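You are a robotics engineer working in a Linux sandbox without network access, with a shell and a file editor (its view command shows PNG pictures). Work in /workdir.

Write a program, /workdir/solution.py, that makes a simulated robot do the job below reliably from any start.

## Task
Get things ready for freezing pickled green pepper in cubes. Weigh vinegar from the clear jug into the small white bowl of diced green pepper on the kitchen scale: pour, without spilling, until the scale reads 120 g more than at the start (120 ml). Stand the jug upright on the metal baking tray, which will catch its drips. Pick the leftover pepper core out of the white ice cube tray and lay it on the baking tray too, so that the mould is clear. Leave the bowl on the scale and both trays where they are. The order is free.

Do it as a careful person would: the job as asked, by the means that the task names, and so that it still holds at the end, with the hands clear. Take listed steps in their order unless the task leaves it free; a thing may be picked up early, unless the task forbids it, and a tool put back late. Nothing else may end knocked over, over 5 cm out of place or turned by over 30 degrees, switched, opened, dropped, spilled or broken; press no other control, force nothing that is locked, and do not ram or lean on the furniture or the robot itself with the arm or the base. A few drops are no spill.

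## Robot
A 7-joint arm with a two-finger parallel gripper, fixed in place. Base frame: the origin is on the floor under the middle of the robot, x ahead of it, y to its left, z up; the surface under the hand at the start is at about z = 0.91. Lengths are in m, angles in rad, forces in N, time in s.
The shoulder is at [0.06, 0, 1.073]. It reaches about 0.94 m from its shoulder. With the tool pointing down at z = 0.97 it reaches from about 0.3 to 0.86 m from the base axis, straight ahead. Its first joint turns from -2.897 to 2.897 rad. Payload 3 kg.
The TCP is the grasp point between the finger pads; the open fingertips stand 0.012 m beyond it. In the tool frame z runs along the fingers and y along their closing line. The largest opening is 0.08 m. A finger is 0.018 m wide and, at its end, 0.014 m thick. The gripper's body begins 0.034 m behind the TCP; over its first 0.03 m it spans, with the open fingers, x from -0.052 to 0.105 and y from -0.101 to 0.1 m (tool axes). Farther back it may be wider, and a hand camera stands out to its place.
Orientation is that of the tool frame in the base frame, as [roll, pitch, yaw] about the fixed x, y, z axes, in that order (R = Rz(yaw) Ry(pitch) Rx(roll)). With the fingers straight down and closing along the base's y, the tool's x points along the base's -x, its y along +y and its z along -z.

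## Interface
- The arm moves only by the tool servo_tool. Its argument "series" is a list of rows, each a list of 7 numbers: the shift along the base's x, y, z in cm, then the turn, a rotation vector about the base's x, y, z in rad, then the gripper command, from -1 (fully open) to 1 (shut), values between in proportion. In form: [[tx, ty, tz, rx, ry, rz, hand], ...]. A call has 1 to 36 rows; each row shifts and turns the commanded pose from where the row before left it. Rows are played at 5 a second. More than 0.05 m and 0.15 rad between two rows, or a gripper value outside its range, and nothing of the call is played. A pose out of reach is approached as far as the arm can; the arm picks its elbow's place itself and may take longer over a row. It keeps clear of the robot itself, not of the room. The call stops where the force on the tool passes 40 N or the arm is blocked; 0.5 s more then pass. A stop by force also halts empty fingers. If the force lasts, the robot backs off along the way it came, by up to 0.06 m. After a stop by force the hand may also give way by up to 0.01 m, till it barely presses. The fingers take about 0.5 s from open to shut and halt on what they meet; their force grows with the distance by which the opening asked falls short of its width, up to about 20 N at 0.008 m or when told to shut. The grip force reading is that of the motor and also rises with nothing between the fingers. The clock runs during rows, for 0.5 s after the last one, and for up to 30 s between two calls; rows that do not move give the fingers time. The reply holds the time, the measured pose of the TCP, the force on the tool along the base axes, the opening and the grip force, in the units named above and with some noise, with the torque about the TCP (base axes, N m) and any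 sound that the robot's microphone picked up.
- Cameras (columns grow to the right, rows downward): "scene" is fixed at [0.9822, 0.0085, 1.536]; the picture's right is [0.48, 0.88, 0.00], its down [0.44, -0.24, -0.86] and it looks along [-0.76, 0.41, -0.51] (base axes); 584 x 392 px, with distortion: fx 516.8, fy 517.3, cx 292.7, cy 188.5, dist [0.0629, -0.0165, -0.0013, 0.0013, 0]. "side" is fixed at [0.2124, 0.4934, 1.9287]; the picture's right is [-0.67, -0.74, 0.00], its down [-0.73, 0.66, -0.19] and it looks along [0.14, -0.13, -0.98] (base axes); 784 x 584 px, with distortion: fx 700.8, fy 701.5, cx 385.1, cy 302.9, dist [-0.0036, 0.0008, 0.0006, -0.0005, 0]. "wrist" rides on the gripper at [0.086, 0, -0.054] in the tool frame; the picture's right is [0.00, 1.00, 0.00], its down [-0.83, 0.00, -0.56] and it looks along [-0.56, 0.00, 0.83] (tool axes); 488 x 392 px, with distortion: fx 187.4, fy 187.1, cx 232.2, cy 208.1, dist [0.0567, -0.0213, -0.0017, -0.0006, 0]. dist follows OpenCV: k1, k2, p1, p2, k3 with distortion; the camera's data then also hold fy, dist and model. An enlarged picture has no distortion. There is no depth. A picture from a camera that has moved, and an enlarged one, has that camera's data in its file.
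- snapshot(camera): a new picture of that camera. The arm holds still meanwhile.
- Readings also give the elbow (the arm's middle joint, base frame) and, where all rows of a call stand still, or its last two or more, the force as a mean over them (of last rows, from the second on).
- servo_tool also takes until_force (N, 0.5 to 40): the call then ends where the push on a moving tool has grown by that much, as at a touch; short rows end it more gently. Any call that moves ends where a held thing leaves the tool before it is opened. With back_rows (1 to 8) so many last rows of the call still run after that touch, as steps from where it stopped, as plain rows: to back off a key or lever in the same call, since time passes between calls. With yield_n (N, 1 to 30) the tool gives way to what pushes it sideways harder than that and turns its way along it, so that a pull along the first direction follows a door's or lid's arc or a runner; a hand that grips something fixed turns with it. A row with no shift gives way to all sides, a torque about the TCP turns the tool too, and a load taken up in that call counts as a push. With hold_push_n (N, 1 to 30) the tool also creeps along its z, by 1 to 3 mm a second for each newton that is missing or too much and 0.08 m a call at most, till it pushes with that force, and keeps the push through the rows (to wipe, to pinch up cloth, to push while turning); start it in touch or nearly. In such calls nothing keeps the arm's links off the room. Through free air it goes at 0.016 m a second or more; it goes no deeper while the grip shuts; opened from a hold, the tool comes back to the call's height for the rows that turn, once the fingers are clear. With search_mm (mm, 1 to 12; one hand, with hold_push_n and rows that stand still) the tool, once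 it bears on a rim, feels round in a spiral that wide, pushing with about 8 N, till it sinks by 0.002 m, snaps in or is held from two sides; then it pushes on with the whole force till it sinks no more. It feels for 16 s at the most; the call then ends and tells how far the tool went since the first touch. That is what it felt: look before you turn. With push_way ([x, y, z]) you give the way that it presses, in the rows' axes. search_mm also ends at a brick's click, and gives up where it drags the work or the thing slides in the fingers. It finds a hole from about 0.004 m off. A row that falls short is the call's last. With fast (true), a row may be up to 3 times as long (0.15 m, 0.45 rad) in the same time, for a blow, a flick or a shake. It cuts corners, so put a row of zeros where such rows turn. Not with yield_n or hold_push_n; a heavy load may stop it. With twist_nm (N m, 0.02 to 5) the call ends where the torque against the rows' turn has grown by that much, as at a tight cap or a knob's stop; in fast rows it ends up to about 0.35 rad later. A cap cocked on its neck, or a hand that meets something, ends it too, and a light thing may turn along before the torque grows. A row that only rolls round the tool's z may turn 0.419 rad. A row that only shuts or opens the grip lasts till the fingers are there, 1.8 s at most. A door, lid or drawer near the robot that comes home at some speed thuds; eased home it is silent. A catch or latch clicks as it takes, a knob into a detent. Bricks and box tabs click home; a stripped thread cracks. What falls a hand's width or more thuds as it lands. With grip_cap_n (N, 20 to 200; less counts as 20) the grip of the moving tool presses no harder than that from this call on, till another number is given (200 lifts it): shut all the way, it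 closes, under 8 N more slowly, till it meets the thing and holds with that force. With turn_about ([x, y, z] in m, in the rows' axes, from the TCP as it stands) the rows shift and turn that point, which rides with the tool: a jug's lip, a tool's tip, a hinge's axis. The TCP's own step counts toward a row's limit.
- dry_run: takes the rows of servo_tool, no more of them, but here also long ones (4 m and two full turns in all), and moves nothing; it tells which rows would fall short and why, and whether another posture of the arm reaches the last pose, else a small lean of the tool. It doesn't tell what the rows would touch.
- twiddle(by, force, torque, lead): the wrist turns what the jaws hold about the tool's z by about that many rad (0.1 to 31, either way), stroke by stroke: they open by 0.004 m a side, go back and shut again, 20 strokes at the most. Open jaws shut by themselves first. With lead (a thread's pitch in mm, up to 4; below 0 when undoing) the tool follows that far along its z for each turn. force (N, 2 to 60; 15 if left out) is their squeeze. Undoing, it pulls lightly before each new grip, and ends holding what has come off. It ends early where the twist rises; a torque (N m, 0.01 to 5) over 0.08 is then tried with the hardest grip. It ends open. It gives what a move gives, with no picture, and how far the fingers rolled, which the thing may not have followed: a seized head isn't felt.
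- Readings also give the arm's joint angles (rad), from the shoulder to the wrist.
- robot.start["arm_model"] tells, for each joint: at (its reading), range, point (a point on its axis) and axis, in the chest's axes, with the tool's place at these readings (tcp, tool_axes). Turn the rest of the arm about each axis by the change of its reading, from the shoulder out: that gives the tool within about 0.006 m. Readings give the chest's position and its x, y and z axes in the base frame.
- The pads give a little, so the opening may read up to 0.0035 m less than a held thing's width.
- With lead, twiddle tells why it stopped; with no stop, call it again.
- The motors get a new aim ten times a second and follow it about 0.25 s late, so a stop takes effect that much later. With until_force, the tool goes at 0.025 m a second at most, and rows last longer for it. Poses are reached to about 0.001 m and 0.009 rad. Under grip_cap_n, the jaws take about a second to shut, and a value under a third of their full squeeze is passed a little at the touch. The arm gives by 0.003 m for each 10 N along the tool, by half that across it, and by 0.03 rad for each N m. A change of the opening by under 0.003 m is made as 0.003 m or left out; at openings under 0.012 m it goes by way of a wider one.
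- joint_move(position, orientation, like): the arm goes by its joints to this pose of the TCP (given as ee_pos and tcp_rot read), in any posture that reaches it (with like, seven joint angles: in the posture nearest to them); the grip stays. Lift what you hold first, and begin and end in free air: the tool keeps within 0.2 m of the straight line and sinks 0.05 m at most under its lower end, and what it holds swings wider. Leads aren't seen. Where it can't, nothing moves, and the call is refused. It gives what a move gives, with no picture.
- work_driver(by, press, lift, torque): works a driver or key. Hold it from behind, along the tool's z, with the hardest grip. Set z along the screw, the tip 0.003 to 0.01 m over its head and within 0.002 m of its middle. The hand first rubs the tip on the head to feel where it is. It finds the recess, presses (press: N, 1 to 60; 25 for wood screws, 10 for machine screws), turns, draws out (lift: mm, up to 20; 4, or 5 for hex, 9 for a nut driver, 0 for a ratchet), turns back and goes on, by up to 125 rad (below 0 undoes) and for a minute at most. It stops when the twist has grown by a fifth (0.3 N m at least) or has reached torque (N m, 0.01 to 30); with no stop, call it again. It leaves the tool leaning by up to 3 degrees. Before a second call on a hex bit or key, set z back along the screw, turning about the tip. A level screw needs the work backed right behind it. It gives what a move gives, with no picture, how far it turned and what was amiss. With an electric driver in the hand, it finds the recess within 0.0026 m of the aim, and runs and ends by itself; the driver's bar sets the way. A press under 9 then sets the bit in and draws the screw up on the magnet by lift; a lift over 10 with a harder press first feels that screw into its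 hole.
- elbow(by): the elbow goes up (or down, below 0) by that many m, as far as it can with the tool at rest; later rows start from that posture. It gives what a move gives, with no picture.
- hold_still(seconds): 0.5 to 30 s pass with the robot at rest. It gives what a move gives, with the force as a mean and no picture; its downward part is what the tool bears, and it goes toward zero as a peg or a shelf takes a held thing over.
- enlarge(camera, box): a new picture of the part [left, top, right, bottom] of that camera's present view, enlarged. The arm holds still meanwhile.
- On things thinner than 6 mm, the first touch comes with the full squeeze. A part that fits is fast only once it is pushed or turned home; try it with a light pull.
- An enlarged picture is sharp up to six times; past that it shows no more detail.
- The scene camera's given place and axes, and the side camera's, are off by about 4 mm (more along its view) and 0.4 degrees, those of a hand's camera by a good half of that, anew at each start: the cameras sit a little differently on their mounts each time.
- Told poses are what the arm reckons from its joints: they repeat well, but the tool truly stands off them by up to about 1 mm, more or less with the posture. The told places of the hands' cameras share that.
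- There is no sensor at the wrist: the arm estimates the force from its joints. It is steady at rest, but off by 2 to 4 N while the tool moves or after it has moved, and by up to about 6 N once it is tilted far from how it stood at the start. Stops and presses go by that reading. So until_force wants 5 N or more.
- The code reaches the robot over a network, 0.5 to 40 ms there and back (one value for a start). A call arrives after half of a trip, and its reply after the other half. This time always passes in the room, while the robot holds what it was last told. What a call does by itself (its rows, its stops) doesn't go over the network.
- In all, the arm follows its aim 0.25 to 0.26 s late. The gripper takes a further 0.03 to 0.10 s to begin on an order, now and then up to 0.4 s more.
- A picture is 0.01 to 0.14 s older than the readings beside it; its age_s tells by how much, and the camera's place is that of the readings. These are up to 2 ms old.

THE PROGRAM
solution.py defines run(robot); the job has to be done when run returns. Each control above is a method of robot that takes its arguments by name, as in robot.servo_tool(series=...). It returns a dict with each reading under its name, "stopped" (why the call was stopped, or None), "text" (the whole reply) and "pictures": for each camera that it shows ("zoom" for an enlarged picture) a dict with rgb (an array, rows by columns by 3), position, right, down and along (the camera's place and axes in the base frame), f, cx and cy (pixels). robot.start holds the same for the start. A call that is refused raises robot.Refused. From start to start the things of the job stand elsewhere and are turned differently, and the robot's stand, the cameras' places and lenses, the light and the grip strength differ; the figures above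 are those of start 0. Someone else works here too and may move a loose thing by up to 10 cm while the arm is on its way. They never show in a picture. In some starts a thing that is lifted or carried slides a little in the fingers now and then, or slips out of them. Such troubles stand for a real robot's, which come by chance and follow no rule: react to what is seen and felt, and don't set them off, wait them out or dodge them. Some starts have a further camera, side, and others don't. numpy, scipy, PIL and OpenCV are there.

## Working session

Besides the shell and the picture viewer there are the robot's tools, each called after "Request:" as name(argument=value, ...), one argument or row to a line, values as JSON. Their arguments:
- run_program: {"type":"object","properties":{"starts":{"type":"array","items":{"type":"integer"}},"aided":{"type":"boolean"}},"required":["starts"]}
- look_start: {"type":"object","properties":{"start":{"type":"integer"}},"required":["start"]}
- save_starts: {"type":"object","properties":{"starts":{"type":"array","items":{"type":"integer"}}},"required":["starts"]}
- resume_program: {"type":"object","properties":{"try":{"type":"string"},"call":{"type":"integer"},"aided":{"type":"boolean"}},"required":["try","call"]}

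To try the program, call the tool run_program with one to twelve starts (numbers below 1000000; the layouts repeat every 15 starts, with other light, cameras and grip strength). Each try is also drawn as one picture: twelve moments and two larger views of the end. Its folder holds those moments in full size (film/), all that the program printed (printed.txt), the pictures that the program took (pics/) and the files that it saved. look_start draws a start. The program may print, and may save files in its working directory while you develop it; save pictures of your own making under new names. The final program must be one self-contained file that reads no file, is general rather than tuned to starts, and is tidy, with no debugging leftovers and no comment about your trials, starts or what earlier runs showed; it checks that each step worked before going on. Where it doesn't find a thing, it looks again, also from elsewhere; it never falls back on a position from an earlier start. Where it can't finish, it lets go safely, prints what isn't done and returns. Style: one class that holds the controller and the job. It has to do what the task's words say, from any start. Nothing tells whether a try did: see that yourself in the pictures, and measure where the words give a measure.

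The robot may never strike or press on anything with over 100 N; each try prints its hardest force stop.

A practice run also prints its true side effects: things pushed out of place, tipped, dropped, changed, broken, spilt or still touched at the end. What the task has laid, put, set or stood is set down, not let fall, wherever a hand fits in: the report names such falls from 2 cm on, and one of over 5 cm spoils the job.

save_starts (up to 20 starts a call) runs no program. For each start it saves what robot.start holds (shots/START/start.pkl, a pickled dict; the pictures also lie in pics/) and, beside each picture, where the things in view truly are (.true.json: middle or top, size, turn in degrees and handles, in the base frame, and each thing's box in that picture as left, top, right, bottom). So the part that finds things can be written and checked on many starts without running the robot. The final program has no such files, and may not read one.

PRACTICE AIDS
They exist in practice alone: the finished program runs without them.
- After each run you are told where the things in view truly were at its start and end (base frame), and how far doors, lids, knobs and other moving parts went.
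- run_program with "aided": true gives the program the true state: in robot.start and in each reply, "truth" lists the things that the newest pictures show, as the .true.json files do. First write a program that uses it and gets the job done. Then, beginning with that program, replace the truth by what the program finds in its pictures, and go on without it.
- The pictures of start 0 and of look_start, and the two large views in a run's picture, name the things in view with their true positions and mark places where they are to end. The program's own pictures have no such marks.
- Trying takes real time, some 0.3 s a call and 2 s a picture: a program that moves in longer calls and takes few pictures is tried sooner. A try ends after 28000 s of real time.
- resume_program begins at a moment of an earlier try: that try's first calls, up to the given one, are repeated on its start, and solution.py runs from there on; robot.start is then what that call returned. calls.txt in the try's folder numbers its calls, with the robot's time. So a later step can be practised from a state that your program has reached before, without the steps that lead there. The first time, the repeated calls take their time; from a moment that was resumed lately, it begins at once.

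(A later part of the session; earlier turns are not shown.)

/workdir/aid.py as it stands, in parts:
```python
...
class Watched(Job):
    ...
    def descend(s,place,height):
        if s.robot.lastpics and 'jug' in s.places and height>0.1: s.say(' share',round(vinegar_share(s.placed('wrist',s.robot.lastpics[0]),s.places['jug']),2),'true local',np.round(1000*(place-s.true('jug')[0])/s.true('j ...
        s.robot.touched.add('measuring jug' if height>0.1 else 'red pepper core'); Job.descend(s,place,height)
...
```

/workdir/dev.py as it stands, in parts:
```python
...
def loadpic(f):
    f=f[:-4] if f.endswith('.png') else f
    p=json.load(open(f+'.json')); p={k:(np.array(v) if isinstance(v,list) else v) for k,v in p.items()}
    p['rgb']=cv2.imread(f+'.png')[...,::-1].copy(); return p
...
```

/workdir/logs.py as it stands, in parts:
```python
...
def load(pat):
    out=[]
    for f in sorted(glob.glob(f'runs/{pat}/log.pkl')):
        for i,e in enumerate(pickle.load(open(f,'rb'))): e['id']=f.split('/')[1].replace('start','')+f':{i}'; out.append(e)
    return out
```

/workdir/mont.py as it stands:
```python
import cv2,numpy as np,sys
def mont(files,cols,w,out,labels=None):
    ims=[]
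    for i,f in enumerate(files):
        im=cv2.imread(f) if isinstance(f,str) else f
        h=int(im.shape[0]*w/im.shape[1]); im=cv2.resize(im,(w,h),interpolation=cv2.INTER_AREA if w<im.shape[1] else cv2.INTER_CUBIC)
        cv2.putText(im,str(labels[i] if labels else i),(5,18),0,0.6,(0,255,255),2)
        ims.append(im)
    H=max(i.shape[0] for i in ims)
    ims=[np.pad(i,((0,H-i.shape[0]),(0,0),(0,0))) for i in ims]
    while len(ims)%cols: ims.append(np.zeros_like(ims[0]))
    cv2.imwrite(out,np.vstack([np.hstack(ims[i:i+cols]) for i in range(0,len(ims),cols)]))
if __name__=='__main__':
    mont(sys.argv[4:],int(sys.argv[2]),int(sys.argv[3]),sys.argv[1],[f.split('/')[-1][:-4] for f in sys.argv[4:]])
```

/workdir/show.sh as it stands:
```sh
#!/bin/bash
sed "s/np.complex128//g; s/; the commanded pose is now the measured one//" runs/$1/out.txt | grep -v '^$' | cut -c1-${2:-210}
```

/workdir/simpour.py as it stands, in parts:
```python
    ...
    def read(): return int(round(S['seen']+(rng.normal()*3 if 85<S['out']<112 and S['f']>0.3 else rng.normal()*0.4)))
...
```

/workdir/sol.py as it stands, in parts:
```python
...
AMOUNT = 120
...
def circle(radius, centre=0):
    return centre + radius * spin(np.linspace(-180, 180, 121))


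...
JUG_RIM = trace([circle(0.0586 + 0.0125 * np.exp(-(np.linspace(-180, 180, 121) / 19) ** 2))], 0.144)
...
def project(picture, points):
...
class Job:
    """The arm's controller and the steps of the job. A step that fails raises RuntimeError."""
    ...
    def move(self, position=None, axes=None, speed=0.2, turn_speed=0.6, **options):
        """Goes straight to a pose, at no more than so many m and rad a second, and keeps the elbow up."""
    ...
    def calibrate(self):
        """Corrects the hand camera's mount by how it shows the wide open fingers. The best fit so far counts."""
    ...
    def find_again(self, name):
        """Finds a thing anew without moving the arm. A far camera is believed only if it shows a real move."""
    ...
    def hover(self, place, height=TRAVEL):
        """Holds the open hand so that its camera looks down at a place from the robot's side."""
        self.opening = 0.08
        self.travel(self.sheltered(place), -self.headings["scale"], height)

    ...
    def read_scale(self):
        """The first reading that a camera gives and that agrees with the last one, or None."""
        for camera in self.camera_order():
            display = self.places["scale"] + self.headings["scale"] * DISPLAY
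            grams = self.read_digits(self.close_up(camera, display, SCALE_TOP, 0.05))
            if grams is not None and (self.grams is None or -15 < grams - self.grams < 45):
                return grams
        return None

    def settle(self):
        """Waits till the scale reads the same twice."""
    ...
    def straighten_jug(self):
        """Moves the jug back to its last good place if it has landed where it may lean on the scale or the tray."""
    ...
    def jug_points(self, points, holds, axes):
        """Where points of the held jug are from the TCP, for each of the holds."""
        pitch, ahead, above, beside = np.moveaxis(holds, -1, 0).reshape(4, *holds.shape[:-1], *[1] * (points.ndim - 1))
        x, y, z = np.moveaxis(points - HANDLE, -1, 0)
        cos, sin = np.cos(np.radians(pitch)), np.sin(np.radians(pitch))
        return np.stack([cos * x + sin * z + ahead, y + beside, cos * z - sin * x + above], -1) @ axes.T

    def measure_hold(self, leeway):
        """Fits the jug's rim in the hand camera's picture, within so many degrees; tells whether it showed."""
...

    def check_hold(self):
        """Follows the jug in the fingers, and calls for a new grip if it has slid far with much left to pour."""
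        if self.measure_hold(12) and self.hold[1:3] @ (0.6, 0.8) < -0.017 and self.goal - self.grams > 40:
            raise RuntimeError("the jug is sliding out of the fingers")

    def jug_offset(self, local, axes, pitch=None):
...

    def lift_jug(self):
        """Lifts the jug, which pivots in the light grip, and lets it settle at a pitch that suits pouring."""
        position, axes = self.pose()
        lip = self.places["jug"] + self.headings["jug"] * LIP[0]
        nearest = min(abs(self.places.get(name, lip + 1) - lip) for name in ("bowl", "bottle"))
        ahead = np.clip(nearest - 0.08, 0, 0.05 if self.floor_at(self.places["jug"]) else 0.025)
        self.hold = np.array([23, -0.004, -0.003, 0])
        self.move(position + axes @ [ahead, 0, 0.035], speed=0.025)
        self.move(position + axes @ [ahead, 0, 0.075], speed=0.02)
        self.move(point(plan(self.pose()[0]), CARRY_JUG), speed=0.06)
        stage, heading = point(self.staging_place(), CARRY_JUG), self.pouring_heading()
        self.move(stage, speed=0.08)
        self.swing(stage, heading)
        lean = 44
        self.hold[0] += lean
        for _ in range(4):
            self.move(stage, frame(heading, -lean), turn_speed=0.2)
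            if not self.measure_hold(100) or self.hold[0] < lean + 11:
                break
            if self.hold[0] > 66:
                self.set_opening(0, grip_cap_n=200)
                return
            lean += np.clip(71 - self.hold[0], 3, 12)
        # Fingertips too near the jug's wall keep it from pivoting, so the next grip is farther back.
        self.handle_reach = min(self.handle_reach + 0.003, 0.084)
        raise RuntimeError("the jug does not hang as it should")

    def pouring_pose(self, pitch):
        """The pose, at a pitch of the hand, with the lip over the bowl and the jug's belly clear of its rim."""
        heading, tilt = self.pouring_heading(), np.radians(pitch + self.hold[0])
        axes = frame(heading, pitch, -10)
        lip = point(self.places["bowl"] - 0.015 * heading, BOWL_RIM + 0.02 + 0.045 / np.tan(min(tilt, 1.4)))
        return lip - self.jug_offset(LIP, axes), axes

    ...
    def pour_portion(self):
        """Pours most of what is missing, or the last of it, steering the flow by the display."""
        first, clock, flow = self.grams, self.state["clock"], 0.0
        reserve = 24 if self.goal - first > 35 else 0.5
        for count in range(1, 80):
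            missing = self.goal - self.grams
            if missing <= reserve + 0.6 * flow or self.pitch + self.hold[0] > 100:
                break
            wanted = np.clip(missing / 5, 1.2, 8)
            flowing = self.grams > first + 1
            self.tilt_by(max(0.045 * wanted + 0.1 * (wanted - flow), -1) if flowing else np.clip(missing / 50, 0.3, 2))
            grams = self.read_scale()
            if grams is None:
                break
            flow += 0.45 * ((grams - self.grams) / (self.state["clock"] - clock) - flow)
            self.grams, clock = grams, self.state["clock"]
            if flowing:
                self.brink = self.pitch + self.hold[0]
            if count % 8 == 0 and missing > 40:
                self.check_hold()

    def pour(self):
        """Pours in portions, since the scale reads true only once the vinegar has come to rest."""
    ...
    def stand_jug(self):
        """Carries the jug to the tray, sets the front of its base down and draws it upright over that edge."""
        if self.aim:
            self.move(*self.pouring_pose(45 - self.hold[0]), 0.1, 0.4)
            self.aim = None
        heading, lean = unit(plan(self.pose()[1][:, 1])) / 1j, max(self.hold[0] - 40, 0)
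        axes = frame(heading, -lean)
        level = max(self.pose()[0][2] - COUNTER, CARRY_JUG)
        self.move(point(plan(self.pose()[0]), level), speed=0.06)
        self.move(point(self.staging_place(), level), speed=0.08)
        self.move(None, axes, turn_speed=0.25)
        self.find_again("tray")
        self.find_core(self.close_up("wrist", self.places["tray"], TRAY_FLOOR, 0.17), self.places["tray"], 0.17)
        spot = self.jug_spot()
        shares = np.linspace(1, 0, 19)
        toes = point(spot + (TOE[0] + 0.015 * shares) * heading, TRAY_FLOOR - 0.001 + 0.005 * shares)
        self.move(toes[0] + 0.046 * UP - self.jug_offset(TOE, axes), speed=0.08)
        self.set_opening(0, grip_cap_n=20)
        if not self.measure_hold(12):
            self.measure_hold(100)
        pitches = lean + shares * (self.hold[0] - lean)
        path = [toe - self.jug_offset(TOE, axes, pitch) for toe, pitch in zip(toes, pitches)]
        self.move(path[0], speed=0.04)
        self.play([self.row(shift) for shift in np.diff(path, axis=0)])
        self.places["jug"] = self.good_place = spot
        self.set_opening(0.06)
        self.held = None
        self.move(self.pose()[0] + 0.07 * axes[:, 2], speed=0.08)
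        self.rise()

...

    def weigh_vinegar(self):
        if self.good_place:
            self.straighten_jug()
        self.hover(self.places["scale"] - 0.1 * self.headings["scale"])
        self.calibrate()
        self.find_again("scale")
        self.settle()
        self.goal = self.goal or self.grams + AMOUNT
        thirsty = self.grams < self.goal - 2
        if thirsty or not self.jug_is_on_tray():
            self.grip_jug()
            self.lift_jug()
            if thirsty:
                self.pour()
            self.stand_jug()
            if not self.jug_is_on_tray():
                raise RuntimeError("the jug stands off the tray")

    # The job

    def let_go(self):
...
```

```bash
cd /workdir
cat > t_143.py <<'E'
import sys,numpy as np,cv2,importlib
from dev import loadpic
from mont import mont
from scipy.spatial.transform import Rotation
import sol
from sol import *
d=sys.argv[1]; names=sys.argv[2:]
w=loadpic(f'{d}/pics/000_wrist.png')
def axes_of(p):
    C=np.stack([p['right'],p['down'],p['along']],1)
    return C
# start pose: tool down
A0=None
class J(Job):
    def __init__(s): pass
    def pose(s): return s.P,s.A
    def enlarge(s,c,pts): return s.pic
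    def holds_something(s): return True
j=J()
al=np.array([-0.56,0,0.83]); al/=np.linalg.norm(al); ri=np.array([0,1.,0]); dn=np.cross(al,ri)
M=np.stack([ri,dn,al],1)
def setpic(p):
    # zoom pictures keep the camera's axes
    T=axes_of(p)@M.T; j.A=T*[1,-1,-1]; j.P=p['position']-T@[0.086,0,-0.054]; j.pic=p
j.hold=np.array([67,-.004,-.003,0]); ims=[];labs=[]
for i,n in enumerate(names):
    p=loadpic(f'{d}/pics/{n}_zoom.png'); setpic(p)
    F=[]; o=sol.overall_fit; sol.overall_fit=lambda r:(F.append(o(r)),F[-1])[1]
    h0=j.hold.copy(); r=j.measure_hold(100 if i==0 else 12); h1=j.hold.copy(); f1=max(F); F.clear()
    j.hold=h0.copy(); r2=j.measure_hold(100); h2=j.hold.copy(); f2=max(F); j.hold=h1
    sol.overall_fit=o
    pitch=np.degrees(np.arcsin(-j.A[2,0]))
    print(n,'hand pitch %.1f'%pitch,'narrow',r,round(f1,2),np.round(h1*[1,1e3,1e3,1e3],1),'wide',r2,round(f2,2),np.round(h2*[1,1e3,1e3,1e3],1))
    im=(255*(p['rgb'][...,::-1]/255.)**0.6).astype(np.uint8).copy()
    for h,c in((h1,(0,255,0)),(h2,(0,0,255))):
        for q in project(p,j.P+j.jug_points(JUG_RIM,h,j.A))[0]: cv2.circle(im,(int(q[0]),int(q[1])),1,c,-1)
    ims.append(im);labs.append(n)
mont(ims,3,430,'v/m.png',labs)
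E
cat runs/071_start143/pics/120_zoom.json | head -c 900; echo; python3 t_143.py runs/071_start143 072 076 078 082 102 120 146 151
```

```text
{"position": [0.4324, 0.569, 1.2156], "right": [0.8093, 0.5618, 0.1715], "down": [0.3538, -0.6993, 0.621], "along": [0.4688, -0.4419, -0.7648], "f": 387.2, "cx": 239.2, "cy": 281.9, "age_s": 0.024}
072 hand pitch -43.8 narrow True 0.61 [75.5 -8.9 -5.2 -1.8] wide True 0.61 [75.5 -8.9 -5.2 -1.8]
076 hand pitch -43.5 narrow True 0.63 [75.4 -9.6 -5.3 -1.5] wide True 0.63 [75.4 -9.6 -5.3 -1.5]
078 hand pitch -41.8 narrow True 0.53 [ 74.5 -11.9  -7.9  -2.8] wide True 0.53 [76.  -8.9 -5.6 -1.8]
082 hand pitch -29.9 narrow True 0.47 [76.1 -8.5 -5.6 -1.8] wide True 0.47 [76.2 -8.5 -5.6 -1.8]
102 hand pitch -9.7 narrow True 0.37 [69.7 -9.2 -7.1 -1.5] wide True 0.37 [69.6 -9.2 -7.1 -1.5]
120 hand pitch 5.0 narrow False 0.18 [69.7 -9.2 -7.1 -1.5] wide True 0.39 [52.1 -7.7 -8.6 -1.5]
146 hand pitch -29.8 narrow True 0.62 [ 60.3 -11.9  -7.9  -1.8] wide True 0.62 [ 60.3 -11.9  -7.9  -1.8]
151 hand pitch -29.8 narrow True 0.7 [ 64.4 -12.2  -7.5  -1.8] wide True 0.7 [ 64.5 -12.2  -7.5  -1.8]
```

View /workdir/v/m.png

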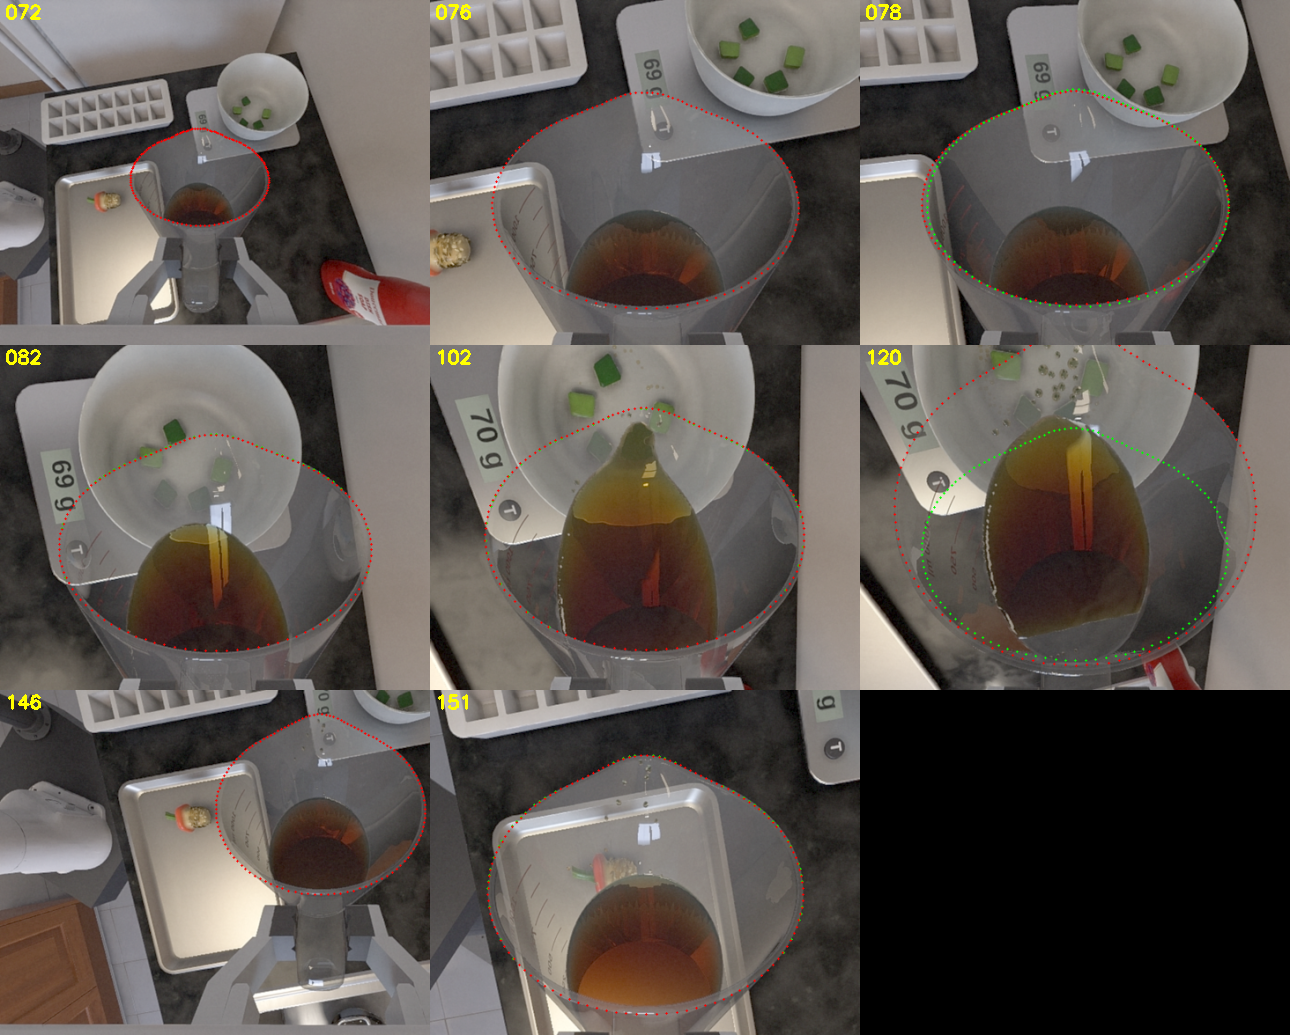

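```bash
cd /workdir && cat > t_piv.py <<'E'
import sys,glob,json,os,numpy as np
from multiprocessing import Pool
from dev import loadpic
import sol
from sol import *
class J(Job):
    def __init__(s): pass
    def pose(s): return s.P,s.A
    def enlarge(s,c,pts): return s.pic
    def holds_something(s): return True
al=np.array([-0.56,0,0.83]); al/=np.linalg.norm(al); ri=np.array([0,1.,0]); M=np.stack([ri,np.cross(al,ri),al],1)
def one(d):
    j=J(); j.hold=np.array([67,-.004,-.003,0]); out=[]; first=True
    for f in sorted(glob.glob(d+'/pics/*_zoom.json')):
        q=json.load(open(f))
        if q['position'][2]>1.4 or q['f']>560: continue
        T=np.stack([q['right'],q['down'],q['along']],1)@M.T; A=T*[1,-1,-1]
        roll=np.degrees(np.arcsin(A[2,1])); pitch=np.degrees(np.arcsin(-A[2,0]))
        if abs(roll)<5: continue
        p=loadpic(f[:-5]+'.png'); j.A=A; j.P=p['position']-T@[0.086,0,-0.054]; j.pic=p
        n=j.measure_hold(100 if first else 12); first=False
        w=n or j.measure_hold(100)
        out.append(f"{pitch:.0f}>{j.hold[0]:.0f}{'' if n else 'W' if w else '?'}/{-1e3*j.hold[1:3]@(.6,.8):.0f}")
    return d[5:]+' '+' '.join(out)
if __name__=='__main__':
    ds=sorted(sum((glob.glob('runs/'+a) for a in sys.argv[1:]),[]))
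    for r in Pool(os.cpu_count()).imap(one,ds): print(r,flush=True)
E
nproc; time python3 t_piv.py '062_*' '063_*' '071_*'
```

```text
2
062_start117 -38>72/5 -27>72/4 -27>72/4 -8>72/5 -5>72/6 -9>72/6
062_start118 -37>70/-0 -26>71/-2 -26>71/-2 -6>70/1 -3>70/1 -7>70/2
062_start119 -50>77/5 -34>78/3 -34>78/3 -14>78/4 -12>77/4 -15>78/4
062_start120 -39>73/5 -28>73/4 -28>73/4 -9>72/6 -7>72/5 -10>72/6
062_start121 -36>68/8 -25>70/4 -25>70/4 -5>70/5 -3>70/5 -7>70/5
062_start122 -48>81/4 -36>81/4 -36>81/4 -18>81/3 -15>81/4 -19>81/3
062_start123 -34>68/2 -24>69/2 -24>69/2 -5>69/-1 -2>69/-1 -6>69/-0
062_start124 -44>78/7 -34>78/7 -34>78/7 -14>78/8 -12>78/8 -15>78/8
063_start125 -44>77/9
063_start126 -40>72/16 -30>74/10 -30>74/9 -10>74/10 -8>74/10 -11>74/10
063_start127 -41>74/10 -30>74/11 -30>74/10 -10>74/11 -8>74/12 -11>74/11
063_start128 -38>72/1 -28>72/-0 -28>73/-1 -8>72/1 -6>72/1 -9>72/1
063_start129 -40>73/6 -29>73/6 -29>73/6 -9>72/7 -7>72/7 -11>72/7
063_start130 -47>80/4 -36>81/1 -36>81/2 -16>80/3 -14>80/4 -18>80/4
063_start131 -39>71/4 -28>71/4 -28>72/4 -7>72/5 -5>72/5 -9>71/5
063_start132 
063_start133 -41>74/2 -29>74/2 -29>74/3 -9>74/3 -8>74/3 -11>74/3
063_start134 -53>80/4 -36>81/3 -36>80/2 -17>80/4 -14>80/5 -18>80/5
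071_start135 -40>75/2 -31>76/1 -31>74/3 -11>75/3 -9>75/3 -12>75/4
071_start136 -38>71/7 -27>71/6 -27>71/7 -7>70/8 -5>70/8 -8>70/8
071_start137 -37>70/-1 -26>71/-2 -26>71/-2 -7>70/-1 -4>70/-1 -8>70/-1
071_start138 -38>70/6 -26>72/-1 -26>73/-1 -8>72/0 -5>72/-0
071_start139 -45>79/2 -34>80/3 -34>80/3 -16>79/3 -13>79/3 -17>79/4
071_start140 -32>67/-1 -22>66/-1 -22>67/-1 -3>65/3 -1>65/1 -3>66/0
071_start141 -38>72/11 -28>73/8 -28>73/9 -8>71/11 -6>71/10 -9>71/11
071_start142 -33>67/1 -22>67/-1 -22>68/-2 -3>67/-1 -1>67/-0 -4>67/-0
071_start143 -42>74/13 -30>76/10 -30>76/10 -10>70/11 5>52W/12 6>46/17 -36>64/15 -25>69/3 -25>69/3 -4>68/7 -6>68/7
071_start144 -37>72/5 -27>72/5 -27>72/5 -7>69/12 -5>70/9 -8>71/5
real	0m14.165s
user	0m25.033s
sys	0m1.798s
```

```bash
cd /workdir && python3 - <<'E'
s=open('sol.py').read()
def rep(a,b):
    global s
    assert s.count(a)==1,(s.count(a),a)
    s=s.replace(a,b)
rep('''        """The first reading that a camera gives and that agrees with the last one, or None."""''',
    '''        """The first reading that a camera gives, or None. With the jug in hand it must agree with the last one."""''')
rep("(self.grams is None or -15 < grams - self.grams < 45)","(not self.held or -15 < grams - self.grams < 45)")
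rep('''    def check_hold(self):
        """Follows the jug in the fingers, and calls for a new grip if it has slid far with much left to pour."""
        if self.measure_hold(12) and self.hold[1:3] @ (0.6, 0.8) < -0.017 and self.goal - self.grams > 40:
            raise RuntimeError("the jug is sliding out of the fingers")
''','''    def follow_hold(self):
        """Looks for the jug near the pitch at which it last hung, and then at any pitch."""
        if not self.measure_hold(12):
            self.measure_hold(100)

    def check_hold(self):
        """Calls for a new grip if the jug sags in the fingers, or has slid far with much left to pour."""
        self.follow_hold()
        if self.hold[0] < 58 or self.hold[1:3] @ (0.6, 0.8) < -0.017 and self.goal - self.grams > 40:
            raise RuntimeError("the jug is giving way in the fingers")
''')
rep('''        first, clock, flow = self.grams, self.state["clock"], 0.0
''','''        first, clock, flow, checked = self.grams, self.state["clock"], 0.0, self.pitch
''')
rep('''            if count % 8 == 0 and missing > 40:
                self.check_hold()
''','''            if self.pitch > checked + 15 or count % 8 == 0 and missing > 40:
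                self.check_hold()
                checked = self.pitch
''')
rep('''        if self.aim:
            self.move(*self.pouring_pose(45''','''        if self.aim:
            self.follow_hold()
            self.move(*self.pouring_pose(45''')
rep('''        if not self.measure_hold(12):
            self.measure_hold(100)
        pitches = lean''','''        self.follow_hold()
        pitches = lean''')
rep('''    def weigh_vinegar(self):
        if self.good_place:
            self.straighten_jug()
        self.hover(self.places["scale"] - 0.1 * self.headings["scale"])
        self.calibrate()
        self.find_again("scale")
        self.settle()
        self.goal = self.goal or self.grams + AMOUNT
        thirsty = self.grams < self.goal - 2
        if thirsty''','''    def lacks_vinegar(self):
        """Reads the scale with the hand empty, when the jug cannot lean on the bowl. The first reading is the tare."""
        self.hover(self.places["scale"] - 0.1 * self.headings["scale"])
        self.calibrate()
        self.find_again("scale")
        self.settle()
        self.goal = self.goal or self.grams + AMOUNT
        return self.grams < self.goal - 2

    def weigh_vinegar(self):
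        if self.good_place:
            self.straighten_jug()
        thirsty = self.lacks_vinegar()
        if thirsty''')
rep('''                raise RuntimeError("the jug stands off the tray")
''','''                raise RuntimeError("the jug stands off the tray")
            if self.lacks_vinegar():
                raise RuntimeError("the scale reads too little")
''')
open('sol.py','w').write(s)
E
awk 'length>120' sol.py; diff old/sol_v2.py sol.py; cat exp_jam.py; cat sol.py aid.py > solution.py
```

```text
602c602
<         """The first reading that a camera gives and that agrees with the last one, or None."""
---
>         """The first reading that a camera gives, or None. With the jug in hand it must agree with the last one."""
606c606
<             if grams is not None and (self.grams is None or -15 < grams - self.grams < 45):
---
>             if grams is not None and (not self.held or -15 < grams - self.grams < 45):
856a857,861
>     def follow_hold(self):
>         """Looks for the jug near the pitch at which it last hung, and then at any pitch."""
>         if not self.measure_hold(12):
>             self.measure_hold(100)
> 
858,860c863,866
<         """Follows the jug in the fingers, and calls for a new grip if it has slid far with much left to pour."""
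<         if self.measure_hold(12) and self.hold[1:3] @ (0.6, 0.8) < -0.017 and self.goal - self.grams > 40:
<             raise RuntimeError("the jug is sliding out of the fingers")
---
>         """Calls for a new grip if the jug sags in the fingers, or has slid far with much left to pour."""
>         self.follow_hold()
>         if self.hold[0] < 58 or self.hold[1:3] @ (0.6, 0.8) < -0.017 and self.goal - self.grams > 40:
>             raise RuntimeError("the jug is giving way in the fingers")
929c935
<         first, clock, flow = self.grams, self.state["clock"], 0.0
---
>         first, clock, flow, checked = self.grams, self.state["clock"], 0.0, self.pitch
945c951
<             if count % 8 == 0 and missing > 40:
---
>             if self.pitch > checked + 15 or count % 8 == 0 and missing > 40:
946a953
>                 checked = self.pitch
965a973
>             self.follow_hold()
981,982c989
<         if not self.measure_hold(12):
<             self.measure_hold(100)
---
>         self.follow_hold()
998,1000c1005,1006
<     def weigh_vinegar(self):
<         if self.good_place:
<             self.straighten_jug()
---
>     def lacks_vinegar(self):
>         """Reads the scale with the hand empty, when the jug cannot lean on the bowl. The first reading is the tare."""
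1006c1012,1017
<         thirsty = self.grams < self.goal - 2
---
>         return self.grams < self.goal - 2
> 
>     def weigh_vinegar(self):
>         if self.good_place:
>             self.straighten_jug()
>         thirsty = self.lacks_vinegar()
1014a1026,1027
>             if self.lacks_vinegar():
>                 raise RuntimeError("the scale reads too little")

_init=Job.__init__
def init(s,robot):
    _init(s,robot); s.handle_reach=0.068
Job.__init__=init
Job.clear_mould=lambda s:None
```

Request:
run_program(
  starts=[143],
  aided=true,
)

```text
start 143: the program ran to its end; ended at 140 s after 162 calls; force stops 0; side effects: none; picture: runs/072_start143/film.png
truly, at the start (base frame, m): measuring jug middle [0.553, 0.351, 0.982], turned 148.0 degrees; small white bowl middle [0.477, 0.562, 0.961], turned 135.0 degrees; tray top [0.4, 0.187, 0.914], turned 135.0 degrees; red pepper core middle [0.203, 0.399, 0.958], turned -140.0 degrees; dish soap flip lid middle [0.788, 0.364, 1.129], turned to -0.0 degrees (shut 0.0, open 150.0); kitchen scale tare button middle [0.441, 0.448, 0.929], slid to -0.0 (shut 0.0, open 0.002); baking tray middle [0.4, 0.187, 0.919], turned 135.0 degrees; green pepper chunk middle [0.475, 0.531, 0.935], turned -94.0 degrees; green pepper chunk middle [0.502, 0.545, 0.935], turned -37.0 degrees; green pepper chunk middle [0.449, 0.549, 0.935], turned -149.0 degrees; dish soap middle [0.788, 0.364, 1.016], turned -45.0 degrees; kitchen scale middle [0.463, 0.548, 0.919], turned -45.0 degrees
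truly, at the end (base frame, m): measuring jug middle [0.449, 0.138, 0.986], turned -56.0 degrees; small white bowl middle [0.477, 0.562, 0.961], turned 135.0 degrees; tray top [0.4, 0.187, 0.914], turned 135.0 degrees; red pepper core middle [0.338, 0.245, 0.931], turned -138.0 degrees; kitchen scale tare button middle [0.441, 0.448, 0.929], slid to -0.0 (shut 0.0, open 0.002); green pepper chunk middle [0.456, 0.544, 0.935], turned -151.0 degrees; green pepper chunk middle [0.481, 0.54, 0.935], turned -97.0 degrees; green pepper chunk middle [0.502, 0.546, 0.935], turned -34.0 degrees; green pepper chunk middle [0.482, 0.573, 0.935], turned 5.0 degrees; kitchen scale middle [0.463, 0.548, 0.919], turned -45.0 degrees; green pepper chunk middle [0.452, 0.593, 0.935], turned 156.0 degrees; ice cube tray middle [0.223, 0.392, 0.926], turned -135.0 degrees; baking tray middle [0.4, 0.187, 0.919], turned 135.0 degrees; dish soap flip lid middle [0.788, 0.364, 1.129], turned to -0.0 degrees (shut 0.0, open 150.0); top sink unit drawer middle [0.386, 0.358, 0.788], slid to 0.0 (shut 0.0, open 0.475)
truly, parts that move: dish soap flip lid turns from 0 (shut) to 150 (open) degrees: -0 at the start, -0 to -0 on the way, -0 at the end; kitchen scale tare button slides from 0 (shut) to 2 (open) mm: -0 at the start, -0 to -0 on the way, -0 at the end; top sink unit drawer slides from 0 (shut) to 475 (open) mm: 0 at the start, 0 to 0 on the way, 0 at the end; second sink unit drawer slides from 0 (shut) to 475 (open) mm: 0 at the start, 0 to 0 on the way, 0 at the end
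60.0:188 60.0:188 The scale reads 119 g more than at the start.
```

```bash
cd /workdir
python3 - <<'E'
import re,textwrap
s=open('sol.py').read()
src=textwrap.dedent(s[s.index('    def lift_jug'):s.index('    def pouring_pose')]).replace('def lift_jug','def low_lift').replace('lean = 44','lean = 22').replace('> 66','> 44').replace('71 - self.hold[0]','50 - self.hold[0]')
open('exp_sag.py','w').write('\n'+src+'''
_lift,_check,_pour=Job.lift_jug,Job.check_hold,Job.pour
N={'lift':0,'pour':0}
def lift(s):
    N['lift']+=1
    return low_lift(s) if N['lift']==1 else _lift(s)
def check(s):
    if N['lift']==1 and s.aim is None: s.follow_hold()
    else: _check(s)
def pour(s):
    short=25*(N['lift']==2)
    s.goal-=short
    try: _pour(s)
    finally: s.goal+=short
Job.lift_jug,Job.check_hold,Job.pour=lift,check,pour
Job.clear_mould=lambda s:None
''')
E
cat sol.py aid.py exp_sag.py > solution.py; python3 -c "import solution"
```

```text
(no output)
```

Request:
run_program(
  starts=[8,12],
  aided=true,
)

```text
start 8: the program ran to its end; ended at 358 s after 371 calls; force stops 0; side effects: none; picture: runs/073_start8/film.png
truly, at the start (base frame, m): measuring jug middle [0.553, 0.351, 0.982], turned 148.0 degrees; small white bowl middle [0.477, 0.562, 0.961], turned 135.0 degrees; tray top [0.4, 0.187, 0.914], turned 135.0 degrees; red pepper core middle [0.203, 0.399, 0.958], turned -140.0 degrees; freezer door middle [-0.198, 0.62, 1.265], turned to 0.0 degrees (shut 0.0, open 112.0); ice cube tray middle [0.223, 0.392, 0.926], turned -135.0 degrees
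truly, at the end (base frame, m): measuring jug middle [0.451, 0.134, 0.986], turned -56.0 degrees; small white bowl middle [0.477, 0.562, 0.961], turned 135.0 degrees; tray top [0.4, 0.187, 0.914], turned 135.0 degrees; red pepper core middle [0.203, 0.399, 0.958], turned -140.0 degrees; kitchen scale tare button middle [0.441, 0.448, 0.929], slid to -0.0 (shut 0.0, open 0.002); kitchen scale middle [0.463, 0.548, 0.919], turned -45.0 degrees; ice cube tray middle [0.223, 0.392, 0.926], turned -135.0 degrees; baking tray middle [0.4, 0.187, 0.919], turned 135.0 degrees; dish soap flip lid middle [0.788, 0.364, 1.129], turned to -0.0 degrees (shut 0.0, open 150.0); top sink unit drawer middle [0.386, 0.358, 0.788], slid to 0.0 (shut 0.0, open 0.475)
truly, parts that move: freezer door turns from 0 (shut) to 112 (open) degrees: 0 at the start, 0 to 0 on the way, 0 at the end; kitchen scale tare button slides from 0 (shut) to 2 (open) mm: -0 at the start, -0 to -0 on the way, -0 at the end; top sink unit drawer slides from 0 (shut) to 475 (open) mm: 0 at the start, 0 to 0 on the way, 0 at the end; dish soap flip lid turns from 0 (shut) to 150 (open) degrees: -0 at the start, -0 to -0 on the way, -0 at the end
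[68 65s] TROUBLE RuntimeError('the jug is giving way in the fingers') check_hold ['weigh_vinegar', 'pour', 'pour', 'f', 'pour_portion', 'check', 'check_hold']
59.0:163 59.0:163 [199 190s] TROUBLE RuntimeError('the scale reads too little') weigh_vinegar ['weigh_vinegar']
[233 234s] TROUBLE RuntimeError('the jug does not hang as it should') lift_jug ['weigh_vinegar', 'f', 'lift', 'lift_jug']
62.3:190 62.3:190 The scale reads 121 g more than at the start.

start 12: the program ran to its end; ended at 585 s after 607 calls; force stops 0; side effects: jug tipped; spilled 200 ml or g; something was spilt; picture: runs/073_start12/film.png
truly, at the start (base frame, m): measuring jug middle [0.677, 0.342, 0.982], turned -161.0 degrees; small white bowl middle [0.477, 0.633, 0.961], turned 135.0 degrees; tray top [0.431, 0.18, 0.914], turned -124.0 degrees; red pepper core middle [0.203, 0.47, 0.958], turned -140.0 degrees; baking tray middle [0.431, 0.18, 0.919], turned -124.0 degrees; dish soap flip lid middle [0.788, 0.435, 1.129], turned to -0.0 degrees (shut 0.0, open 150.0)
truly, at the end (base frame, m): measuring jug middle [0.608, 0.509, 0.958], turned 34.0 degrees; small white bowl middle [0.477, 0.633, 0.961], turned 135.0 degrees; tray top [0.431, 0.18, 0.914], turned -124.0 degrees; red pepper core middle [0.203, 0.47, 0.958], turned -140.0 degrees; dish soap flip lid middle [0.788, 0.435, 1.129], turned to -0.0 degrees (shut 0.0, open 150.0); dish soap middle [0.788, 0.435, 1.016], turned -45.0 degrees; kitchen scale tare button middle [0.441, 0.52, 0.929], slid to -0.0 (shut 0.0, open 0.002); kitchen scale middle [0.463, 0.619, 0.919], turned -45.0 degrees; baking tray middle [0.431, 0.18, 0.919], turned -124.0 degrees; plug middle [0.857, 0.305, 0.926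], turned -45.0 degrees; ice cube tray middle [0.223, 0.463, 0.926], turned -135.0 degrees
truly, parts that move: dish soap flip lid turns from 0 (shut) to 150 (open) degrees: -0 at the start, -0 to -0 on the way, -0 at the end; kitchen scale tare button slides from 0 (shut) to 2 (open) mm: -0 at the start, -0 to -0 on the way, -0 at the end; tap spout turns from 0 (shut) to 60 (open) degrees: 0 at the start, 0 to 0 on the way, 0 at the end; tap lever turns from 0 (shut) to 40 (open) degrees: -0 at the start, -0 to -0 on the way, -0 at the end
[76 67s] TROUBLE RuntimeError('the jug is giving way in the fingers') check_hold ['weigh_vinegar', 'pour', 'pour', 'f', 'pour_portion', 'check', 'check_hold']
61.0:166 61.0:166 [216 192s] TROUBLE RuntimeError('the scale reads too little') weigh_vinegar ['weigh_vinegar']
[250 233s] TROUBLE RuntimeError('the jug does not hang as it should') lift_jug ['weigh_vinegar', 'f', 'lift', 'lift_jug']
[297 292s] TROUBLE RuntimeError('the jug does not hang as it should') lift_jug ['weigh_vinegar', 'f', 'lift', 'lift_jug']
[357 359s] TROUBLE RuntimeError('the jug is not to be seen') locate ['weigh_vinegar', 'f', 'straighten_jug', 'locate']
  ELBOW servo_tool 374 [0.112, -0.606, 0.658, 1.904, 0.354, 1.733, -0.051] [0.2467, 0.3618, 1.2994]
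  ELBOW elbow 375 [0.895, -0.436, 0.145, 1.922, 0.059, 1.655, 0.244] [0.2471, 0.3613, 1.2996]
[413 412s] TROUBLE RuntimeError('the jug is not to be seen') locate ['weigh_vinegar', 'f', 'straighten_jug', 'locate']
[455 447s] TROUBLE RuntimeError('the jug is not to be seen') locate ['weigh_vinegar', 'f', 'straighten_jug', 'locate']
[504 491s] TROUBLE RuntimeError('the jug is not to be seen') locate ['weigh_vinegar', 'f', 'straighten_jug', 'locate']
[561 544s] TROUBLE RuntimeError('the jug is not to be seen') locate ['weigh_vinegar', 'f', 'straighten_jug', 'locate']
[606 584s] TROUBLE RuntimeError('the jug is not to be seen') locate ['weigh_vinegar', 'f', 'straighten_jug', 'locate']
Not done: weighing the vinegar and standing the jug on the baking tray (the jug is not to be seen).
The scale reads 97 g more than at the start.
```

```bash
cd /workdir && for s in 8 12; do echo "=== $s"; ./show.sh 073_start$s 230 | grep -E 'hold|TROUBLE|lift_jug|!!|share|stand_jug|MOVED' | grep -v hold_still | awk 'NR<=75' | sed 's/true local/TL/'; done
```

```text
=== 8
[31 29s]  share 1.0 TL (-77.5-1.3j)
[33 34s] lift_jug p [0.498, 0.3834, 1.0363] w 0.022 g 17.2 F [1.0, 0.6, 1.0]
[40 50s]  hold True [0.56 0.56 0.55] exp 45.0 got [49.4, -0.2, -1.1, -0.2] true [48.1, -2.2, -3.5, -0.2] slide 1.0 4.1 w 0.022
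[44 52s]  hold True [0.54 0.54 0.45] exp 49.4 got [49.0, -1.0, -1.9, -0.2] true [48.3, -1.9, -4.1, 0.3] slide 2.1 4.4 w 0.022
[46 54s]  hold True [0.64 0.56 0.56] exp 49.0 got [49.0, -1.0, -1.5, -0.2] true [48.6, -0.3, -3.6, -0.3] slide 1.8 3.0 w 0.022
[49 58s]  hold True [0.34 0.31 0.31] exp 49.0 got [51.6, 3.1, -0.7, -0.2] true [48.2, -1.8, -3.4, -0.1] slide -1.3 3.8 w 0.022
52.0:69 54.0:69 56.0:69 58.0:69 60.0:69 62.0:69 64.0:71 65.1:80 [68 65s]  hold True [0.37 0.3  0.3 ] exp 51.6 got [50.4, 1.6, -2.2, -0.2] true [48.1, -1.4, -3.8, 0.1] slide 0.8 3.9 w 0.022
[68 65s] TROUBLE RuntimeError('the jug is giving way in the fingers') check_hold ['weigh_vinegar', 'pour', 'pour', 'f', 'pour_portion', 'check', 'check_hold']
[68 65s] stand_jug p [0.5143, 0.4686, 1.164] w 0.022 g 35.9 F [1.3, 1.5, -4.8]
[69 65s]  hold True [0.37 0.37 0.3 ] exp 50.4 got [50.4, 1.6, -2.2, -0.2] true [48.1, -1.4, -3.8, 0.1] slide 0.8 3.9 w 0.022
[77 75s]  hold True [0.51 0.51 0.46] exp 50.4 got [49.1, -1.0, -1.9, -0.2] true [48.5, -1.7, -4.3, 0.0] slide 2.1 4.5 w 0.022
[106 109s]  share 1.0 TL (-79.4-0.5j)
[108 114s] lift_jug p [0.4879, 0.0805, 1.0415] w 0.022 g 17.6 F [0.6, 0.7, 1.0]
[115 129s]  hold True [0.44 0.44 0.44] exp 67.0 got [69.1, -2.5, -6.0, 0.8] true [67.8, -4.9, -6.2, 0.0] slide 6.3 7.9 w 0.022
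[118 130s]  hold True [0.46 0.46 0.46] exp 69.1 got [69.1, -2.9, -4.1, -0.2] true [67.9, -5.2, -6.2, 0.1] slide 5.0 8.1 w 0.022
[120 132s]  hold True [0.46 0.45 0.41] exp 69.1 got [69.1, -2.9, -3.7, -0.2] true [68.1, -4.5, -6.2, -0.0] slide 4.7 7.7 w 0.022
[123 136s]  hold True [0.43 0.43 0.4 ] exp 69.1 got [70.1, -1.0, -4.1, 0.0] true [68.1, -4.8, -5.9, -0.4] slide 3.9 7.6 w 0.022
60.6:141 60.6:141 [145 147s]  hold True [0.5  0.49 0.49] exp 70.1 got [69.7, -1.7, -4.9, -0.2] true [68.6, -3.8, -6.5, 0.1] slide 4.9 7.5 w 0.022
[173 159s] stand_jug p [0.5193, 0.4626, 1.1649] w 0.022 g 36.0 F [1.1, 3.6, -3.8]
[174 159s]  hold True [0.51 0.5  0.5 ] exp 69.7 got [69.7, -1.4, -4.9, -0.2] true [67.8, -4.7, -5.8, -0.1] slide 4.7 7.5 w 0.022
[182 168s]  hold True [0.61 0.61 0.61] exp 69.7 got [68.6, -3.6, -4.1, -0.2] true [67.9, -5.6, -6.4, -0.4] slide 5.5 8.5 w 0.022
59.0:163 59.0:163 [199 190s] TROUBLE RuntimeError('the scale reads too little') weigh_vinegar ['weigh_vinegar']
[222 212s]  share 1.0 TL (-78.5-0.3j)
[224 217s] lift_jug p [0.4871, 0.0805, 1.0405] w 0.022 g 18.0 F [1.6, 3.4, 0.8]
[231 232s]  hold True [0.43 0.43 0.43] exp 67.0 got [60.7, -3.3, -2.3, 0.0] true [61.0, -3.1, -4.7, -0.7] slide 3.8 5.6 w 0.022
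[233 234s]  hold True [0.36 0.35 0.34] exp 60.7 got [62.3, -3.3, -2.3, -0.2] true [62.1, -3.3, -4.1, -0.3] slide 3.8 5.3 w 0.022
[233 234s] TROUBLE RuntimeError('the jug does not hang as it should') lift_jug ['weigh_vinegar', 'f', 'lift', 'lift_jug']
[233 234s] stand_jug p [0.5281, 0.2918, 1.1418] w 0.022 g 17.6 F [2.2, 2.3, -0.5]
[239 241s]  hold True [0.5  0.46 0.45] exp 62.3 got [64.1, -4.0, -2.2, -0.2] true [64.2, -4.1, -4.0, -0.5] slide 4.2 5.7 w 0.022
[266 271s]  share 1.0 TL (-81.8-0.5j)
[268 276s] lift_jug p [0.4882, 0.0781, 1.0416] w 0.022 g 17.9 F [-0.4, 1.4, 1.4]
[275 291s]  hold True [0.28 0.26 0.26] exp 67.0 got [55.6, -0.6, -3.4, -0.2] true [54.9, -1.7, -6.1, -0.3] slide 3.1 5.9 w 0.022
[277 294s]  hold True [0.32 0.32 0.32] exp 55.6 got [73.2, -1.4, -4.9, 0.2] true [72.0, -4.2, -6.5, -0.5] slide 4.7 7.8 w 0.022
[280 295s]  hold True [0.37 0.37 0.25] exp 73.2 got [73.8, -1.4, -5.2, -0.2] true [73.0, -3.1, -7.1, -0.1] slide 5.0 7.5 w 0.022
[282 297s]  hold True [0.49 0.49 0.49] exp 73.8 got [74.4, -0.6, -4.1, -0.2] true [72.7, -3.5, -6.4, -0.3] slide 3.7 7.2 w 0.022
[285 302s]  hold True [0.42 0.41 0.41] exp 74.4 got [73.2, -2.9, -4.1, -0.2] true [72.4, -3.8, -5.4, 0.1] slide 5.0 6.6 w 0.022
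[346 327s] stand_jug p [0.5151, 0.4652, 1.1655] w 0.022 g 36.5 F [0.5, 1.4, -2.7]
[347 327s]  hold True [0.53 0.49 0.49] exp 73.2 got [73.6, -1.4, -5.2, -0.2] true [72.8, -3.4, -6.3, 0.0] slide 5.0 7.1 w 0.022
[355 337s]  hold True [0.6  0.6  0.47] exp 73.6 got [73.8, -1.0, -4.9, 0.0] true [72.4, -4.5, -6.5, -1.0] slide 4.5 7.9 w 0.022
=== 12
[30 31s]  share 1.0 TL (-78.4+0.9j)
[32 35s] lift_jug p [0.6159, 0.3215, 1.0365] w 0.0219 g 20.8 F [-1.6, -1.8, -1.6]
[39 52s]  hold True [0.66 0.53 0.53] exp 45.0 got [44.2, 1.3, 0.4, 0.0] true [42.1, -1.8, -3.4, -0.1] slide -1.1 3.8 w 0.0219
[44 53s]  hold True [0.67 0.67 0.61] exp 44.2 got [43.0, -0.2, -0.7, 0.0] true [42.1, -2.0, -3.3, -0.3] slide 0.7 3.8 w 0.0219
[46 55s]  hold True [0.68 0.64 0.64] exp 43.0 got [43.0, -0.6, -1.1, 0.0] true [42.8, -1.4, -3.1, 0.4] slide 1.3 3.3 w 0.0219
[49 60s]  hold True [0.52 0.52 0.51] exp 43.0 got [43.8, 0.1, -0.4, 0.0] true [42.2, -2.3, -3.4, 0.0] slide 0.2 4.1 w 0.0219
64.4:101 [76 67s]  hold True [0.43 0.43 0.37] exp 43.8 got [44.4, 2.0, -1.9, 0.2] true [42.8, -1.3, -3.8, -0.2] slide 0.3 3.8 w 0.0219
[76 67s] TROUBLE RuntimeError('the jug is giving way in the fingers') check_hold ['weigh_vinegar', 'pour', 'pour', 'f', 'pour_portion', 'check', 'check_hold']
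[76 67s] stand_jug p [0.519, 0.5435, 1.162] w 0.0219 g 21.4 F [0.0, -0.7, -6.7]
[77 67s]  hold True [0.46 0.46 0.45] exp 44.4 got [45.1, 3.1, -0.7, -0.2] true [42.8, -1.3, -3.8, -0.2] slide -1.3 3.8 w 0.0219
[85 77s]  hold True [0.8  0.79 0.71] exp 45.1 got [43.4, 0.1, -0.7, 0.0] true [42.3, -1.9, -3.1, -0.3] slide 0.5 3.6 w 0.0219
[115 109s]  share 1.0 TL (-77.5-0.3j)
[117 112s] lift_jug p [0.5127, 0.1706, 1.0416] w 0.0219 g 20.8 F [-1.0, 0.4, 1.1]
[124 127s]  hold True [0.53 0.53 0.53] exp 67.0 got [65.0, -0.2, -2.2, 0.0] true [63.7, -5.3, -5.2, -0.4] slide 1.9 7.3 w 0.0219
[126 129s]  hold True [0.45 0.45 0.44] exp 65.0 got [70.9, -2.1, -4.5, 0.5] true [69.1, -6.7, -5.9, -0.2] slide 4.9 8.7 w 0.0219
[129 130s]  hold True [0.5  0.49 0.42] exp 70.9 got [71.1, -2.1, -3.0, -0.2] true [69.9, -5.8, -5.7, 0.4] slide 3.7 8.0 w 0.0219
[131 132s]  hold True [0.61 0.61 0.53] exp 71.1 got [71.5, -2.1, -2.6, -0.2] true [69.9, -5.9, -5.7, -0.3] slide 3.4 8.1 w 0.0219
[134 136s]  hold True [0.54 0.52 0.52] exp 71.5 got [70.9, -3.2, -3.0, -0.2] true [69.4, -6.1, -5.0, 0.0] slide 4.3 7.6 w 0.0219
61.0:150 61.0:150 [158 147s]  hold True [0.47 0.47 0.45] exp 70.9 got [70.3, -3.6, -3.4, 0.0] true [69.4, -6.9, -5.5, -0.3] slide 4.9 8.6 w 0.0219
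[190 161s] stand_jug p [0.5226, 0.5405, 1.1647] w 0.0219 g 21.3 F [-3.1, -1.2, -4.5]
[191 161s]  hold True [0.47 0.47 0.4 ] exp 70.3 got [70.1, -3.6, -3.4, 0.0] true [69.3, -6.1, -5.5, -0.0] slide 4.9 8.1 w 0.0219
[199 170s]  hold True [0.75 0.75 0.75] exp 70.1 got [70.8, -2.5, -5.2, -0.2] true [70.1, -5.0, -5.6, -0.7] slide 5.7 7.5 w 0.0219
61.0:166 61.0:166 [216 192s] TROUBLE RuntimeError('the scale reads too little') weigh_vinegar ['weigh_vinegar']
[239 212s]  share 1.0 TL (-76.3+0.2j)
[241 216s] lift_jug p [0.514, 0.1727, 1.0406] w 0.0219 g 20.8 F [-2.1, 1.5, -0.9]
[248 231s]  hold True [0.5  0.46 0.45] exp 67.0 got [61.7, 0.1, -1.1, 0.0] true [59.8, -3.8, -3.4, -0.5] slide 0.8 5.0 w 0.0219
[250 233s]  hold True [0.41 0.4  0.38] exp 61.7 got [60.5, -5.5, -6.4, 0.2] true [60.2, -5.7, -2.9, -0.9] slide 8.4 5.7 w 0.0219
[250 233s] TROUBLE RuntimeError('the jug does not hang as it should') lift_jug ['weigh_vinegar', 'f', 'lift', 'lift_jug']
[250 233s] stand_jug p [0.5468, 0.3677, 1.142] w 0.0219 g 21.1 F [-2.4, 0.5, -3.6]
[256 240s]  hold True [0.74 0.74 0.74] exp 60.5 got [62.6, -3.6, -1.1, 0.0] true [62.7, -4.8, -3.6, -0.6] slide 3.1 5.8 w 0.0219
[284 271s]  share 1.0 TL (-79.6-0.4j)
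[286 274s] lift_jug p [0.5131, 0.1711, 1.0414] w 0.0219 g 21.4 F [0.4, 0.1, -0.1]
[293 289s]  hold True [0.48 0.47 0.47] exp 67.0 got [65.3, 0.9, -2.2, -0.2] true [63.0, -3.9, -5.0, 0.2] slide 1.3 6.4 w 0.0219
[295 290s]  hold True [0.4 0.4 0.4] exp 65.3 got [64.6, -0.6, -4.9, 0.0] true [63.7, -3.3, -5.5, -0.2] slide 4.3 6.4 w 0.0219
[297 292s]  hold True [0.43 0.43 0.41] exp 64.6 got [66.4, 0.1, -3.7, -1.0] true [65.2, -3.7, -5.4, 0.2] slide 2.9 6.6 w 0.0219
[297 292s] TROUBLE RuntimeError('the jug does not hang as it should') lift_jug ['weigh_vinegar', 'f', 'lift', 'lift_jug']
[297 292s] stand_jug p [0.5465, 0.3683, 1.1417] w 0.0219 g 20.9 F [-2.1, 1.0, -2.0]
[303 299s]  hold True [0.7  0.2  0.14] exp 66.4 got [83.6, -3.6, -5.2, -0.8] true [82.4, -6.9, -5.0, 0.2] slide 6.4 8.1 w 0.0219
  !! 305 305.6 stopped in row 16: the held thing left the tool; the commanded pose is now the m [] [0.4959, 0.196, 1.0735] [-1.6, -0.5, -4.4] [-0.155, -0.119, 0.408, 2.185, 0.482, 1.299, 0.965]
  !! 307 318.4 stopped in row 21: the force on the tool changed by as much as was asked; the co [] [0.5458, 0.3686, 1.0695] [-1.6, -2.1, -1.2] [0.045, 0.253, 0.524, 1.813, 0.361, 1.182, 1.312]
[357 359s] TROUBLE RuntimeError('the jug is not to be seen') locate ['weigh_vinegar', 'f', 'straighten_jug', 'locate']
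[413 412s] TROUBLE RuntimeError('the jug is not to be seen') locate ['weigh_vinegar', 'f', 'straighten_jug', 'locate']
[455 447s] TROUBLE RuntimeError('the jug is not to be seen') locate ['weigh_vinegar', 'f', 'straighten_jug', 'locate']
[504 491s] TROUBLE RuntimeError('the jug is not to be seen') locate ['weigh_vinegar', 'f', 'straighten_jug', 'locate']
[561 544s] TROUBLE RuntimeError('the jug is not to be seen') locate ['weigh_vinegar', 'f', 'straighten_jug', 'locate']
[606 584s] TROUBLE RuntimeError('the jug is not to be seen') locate ['weigh_vinegar', 'f', 'straighten_jug', 'locate']
```

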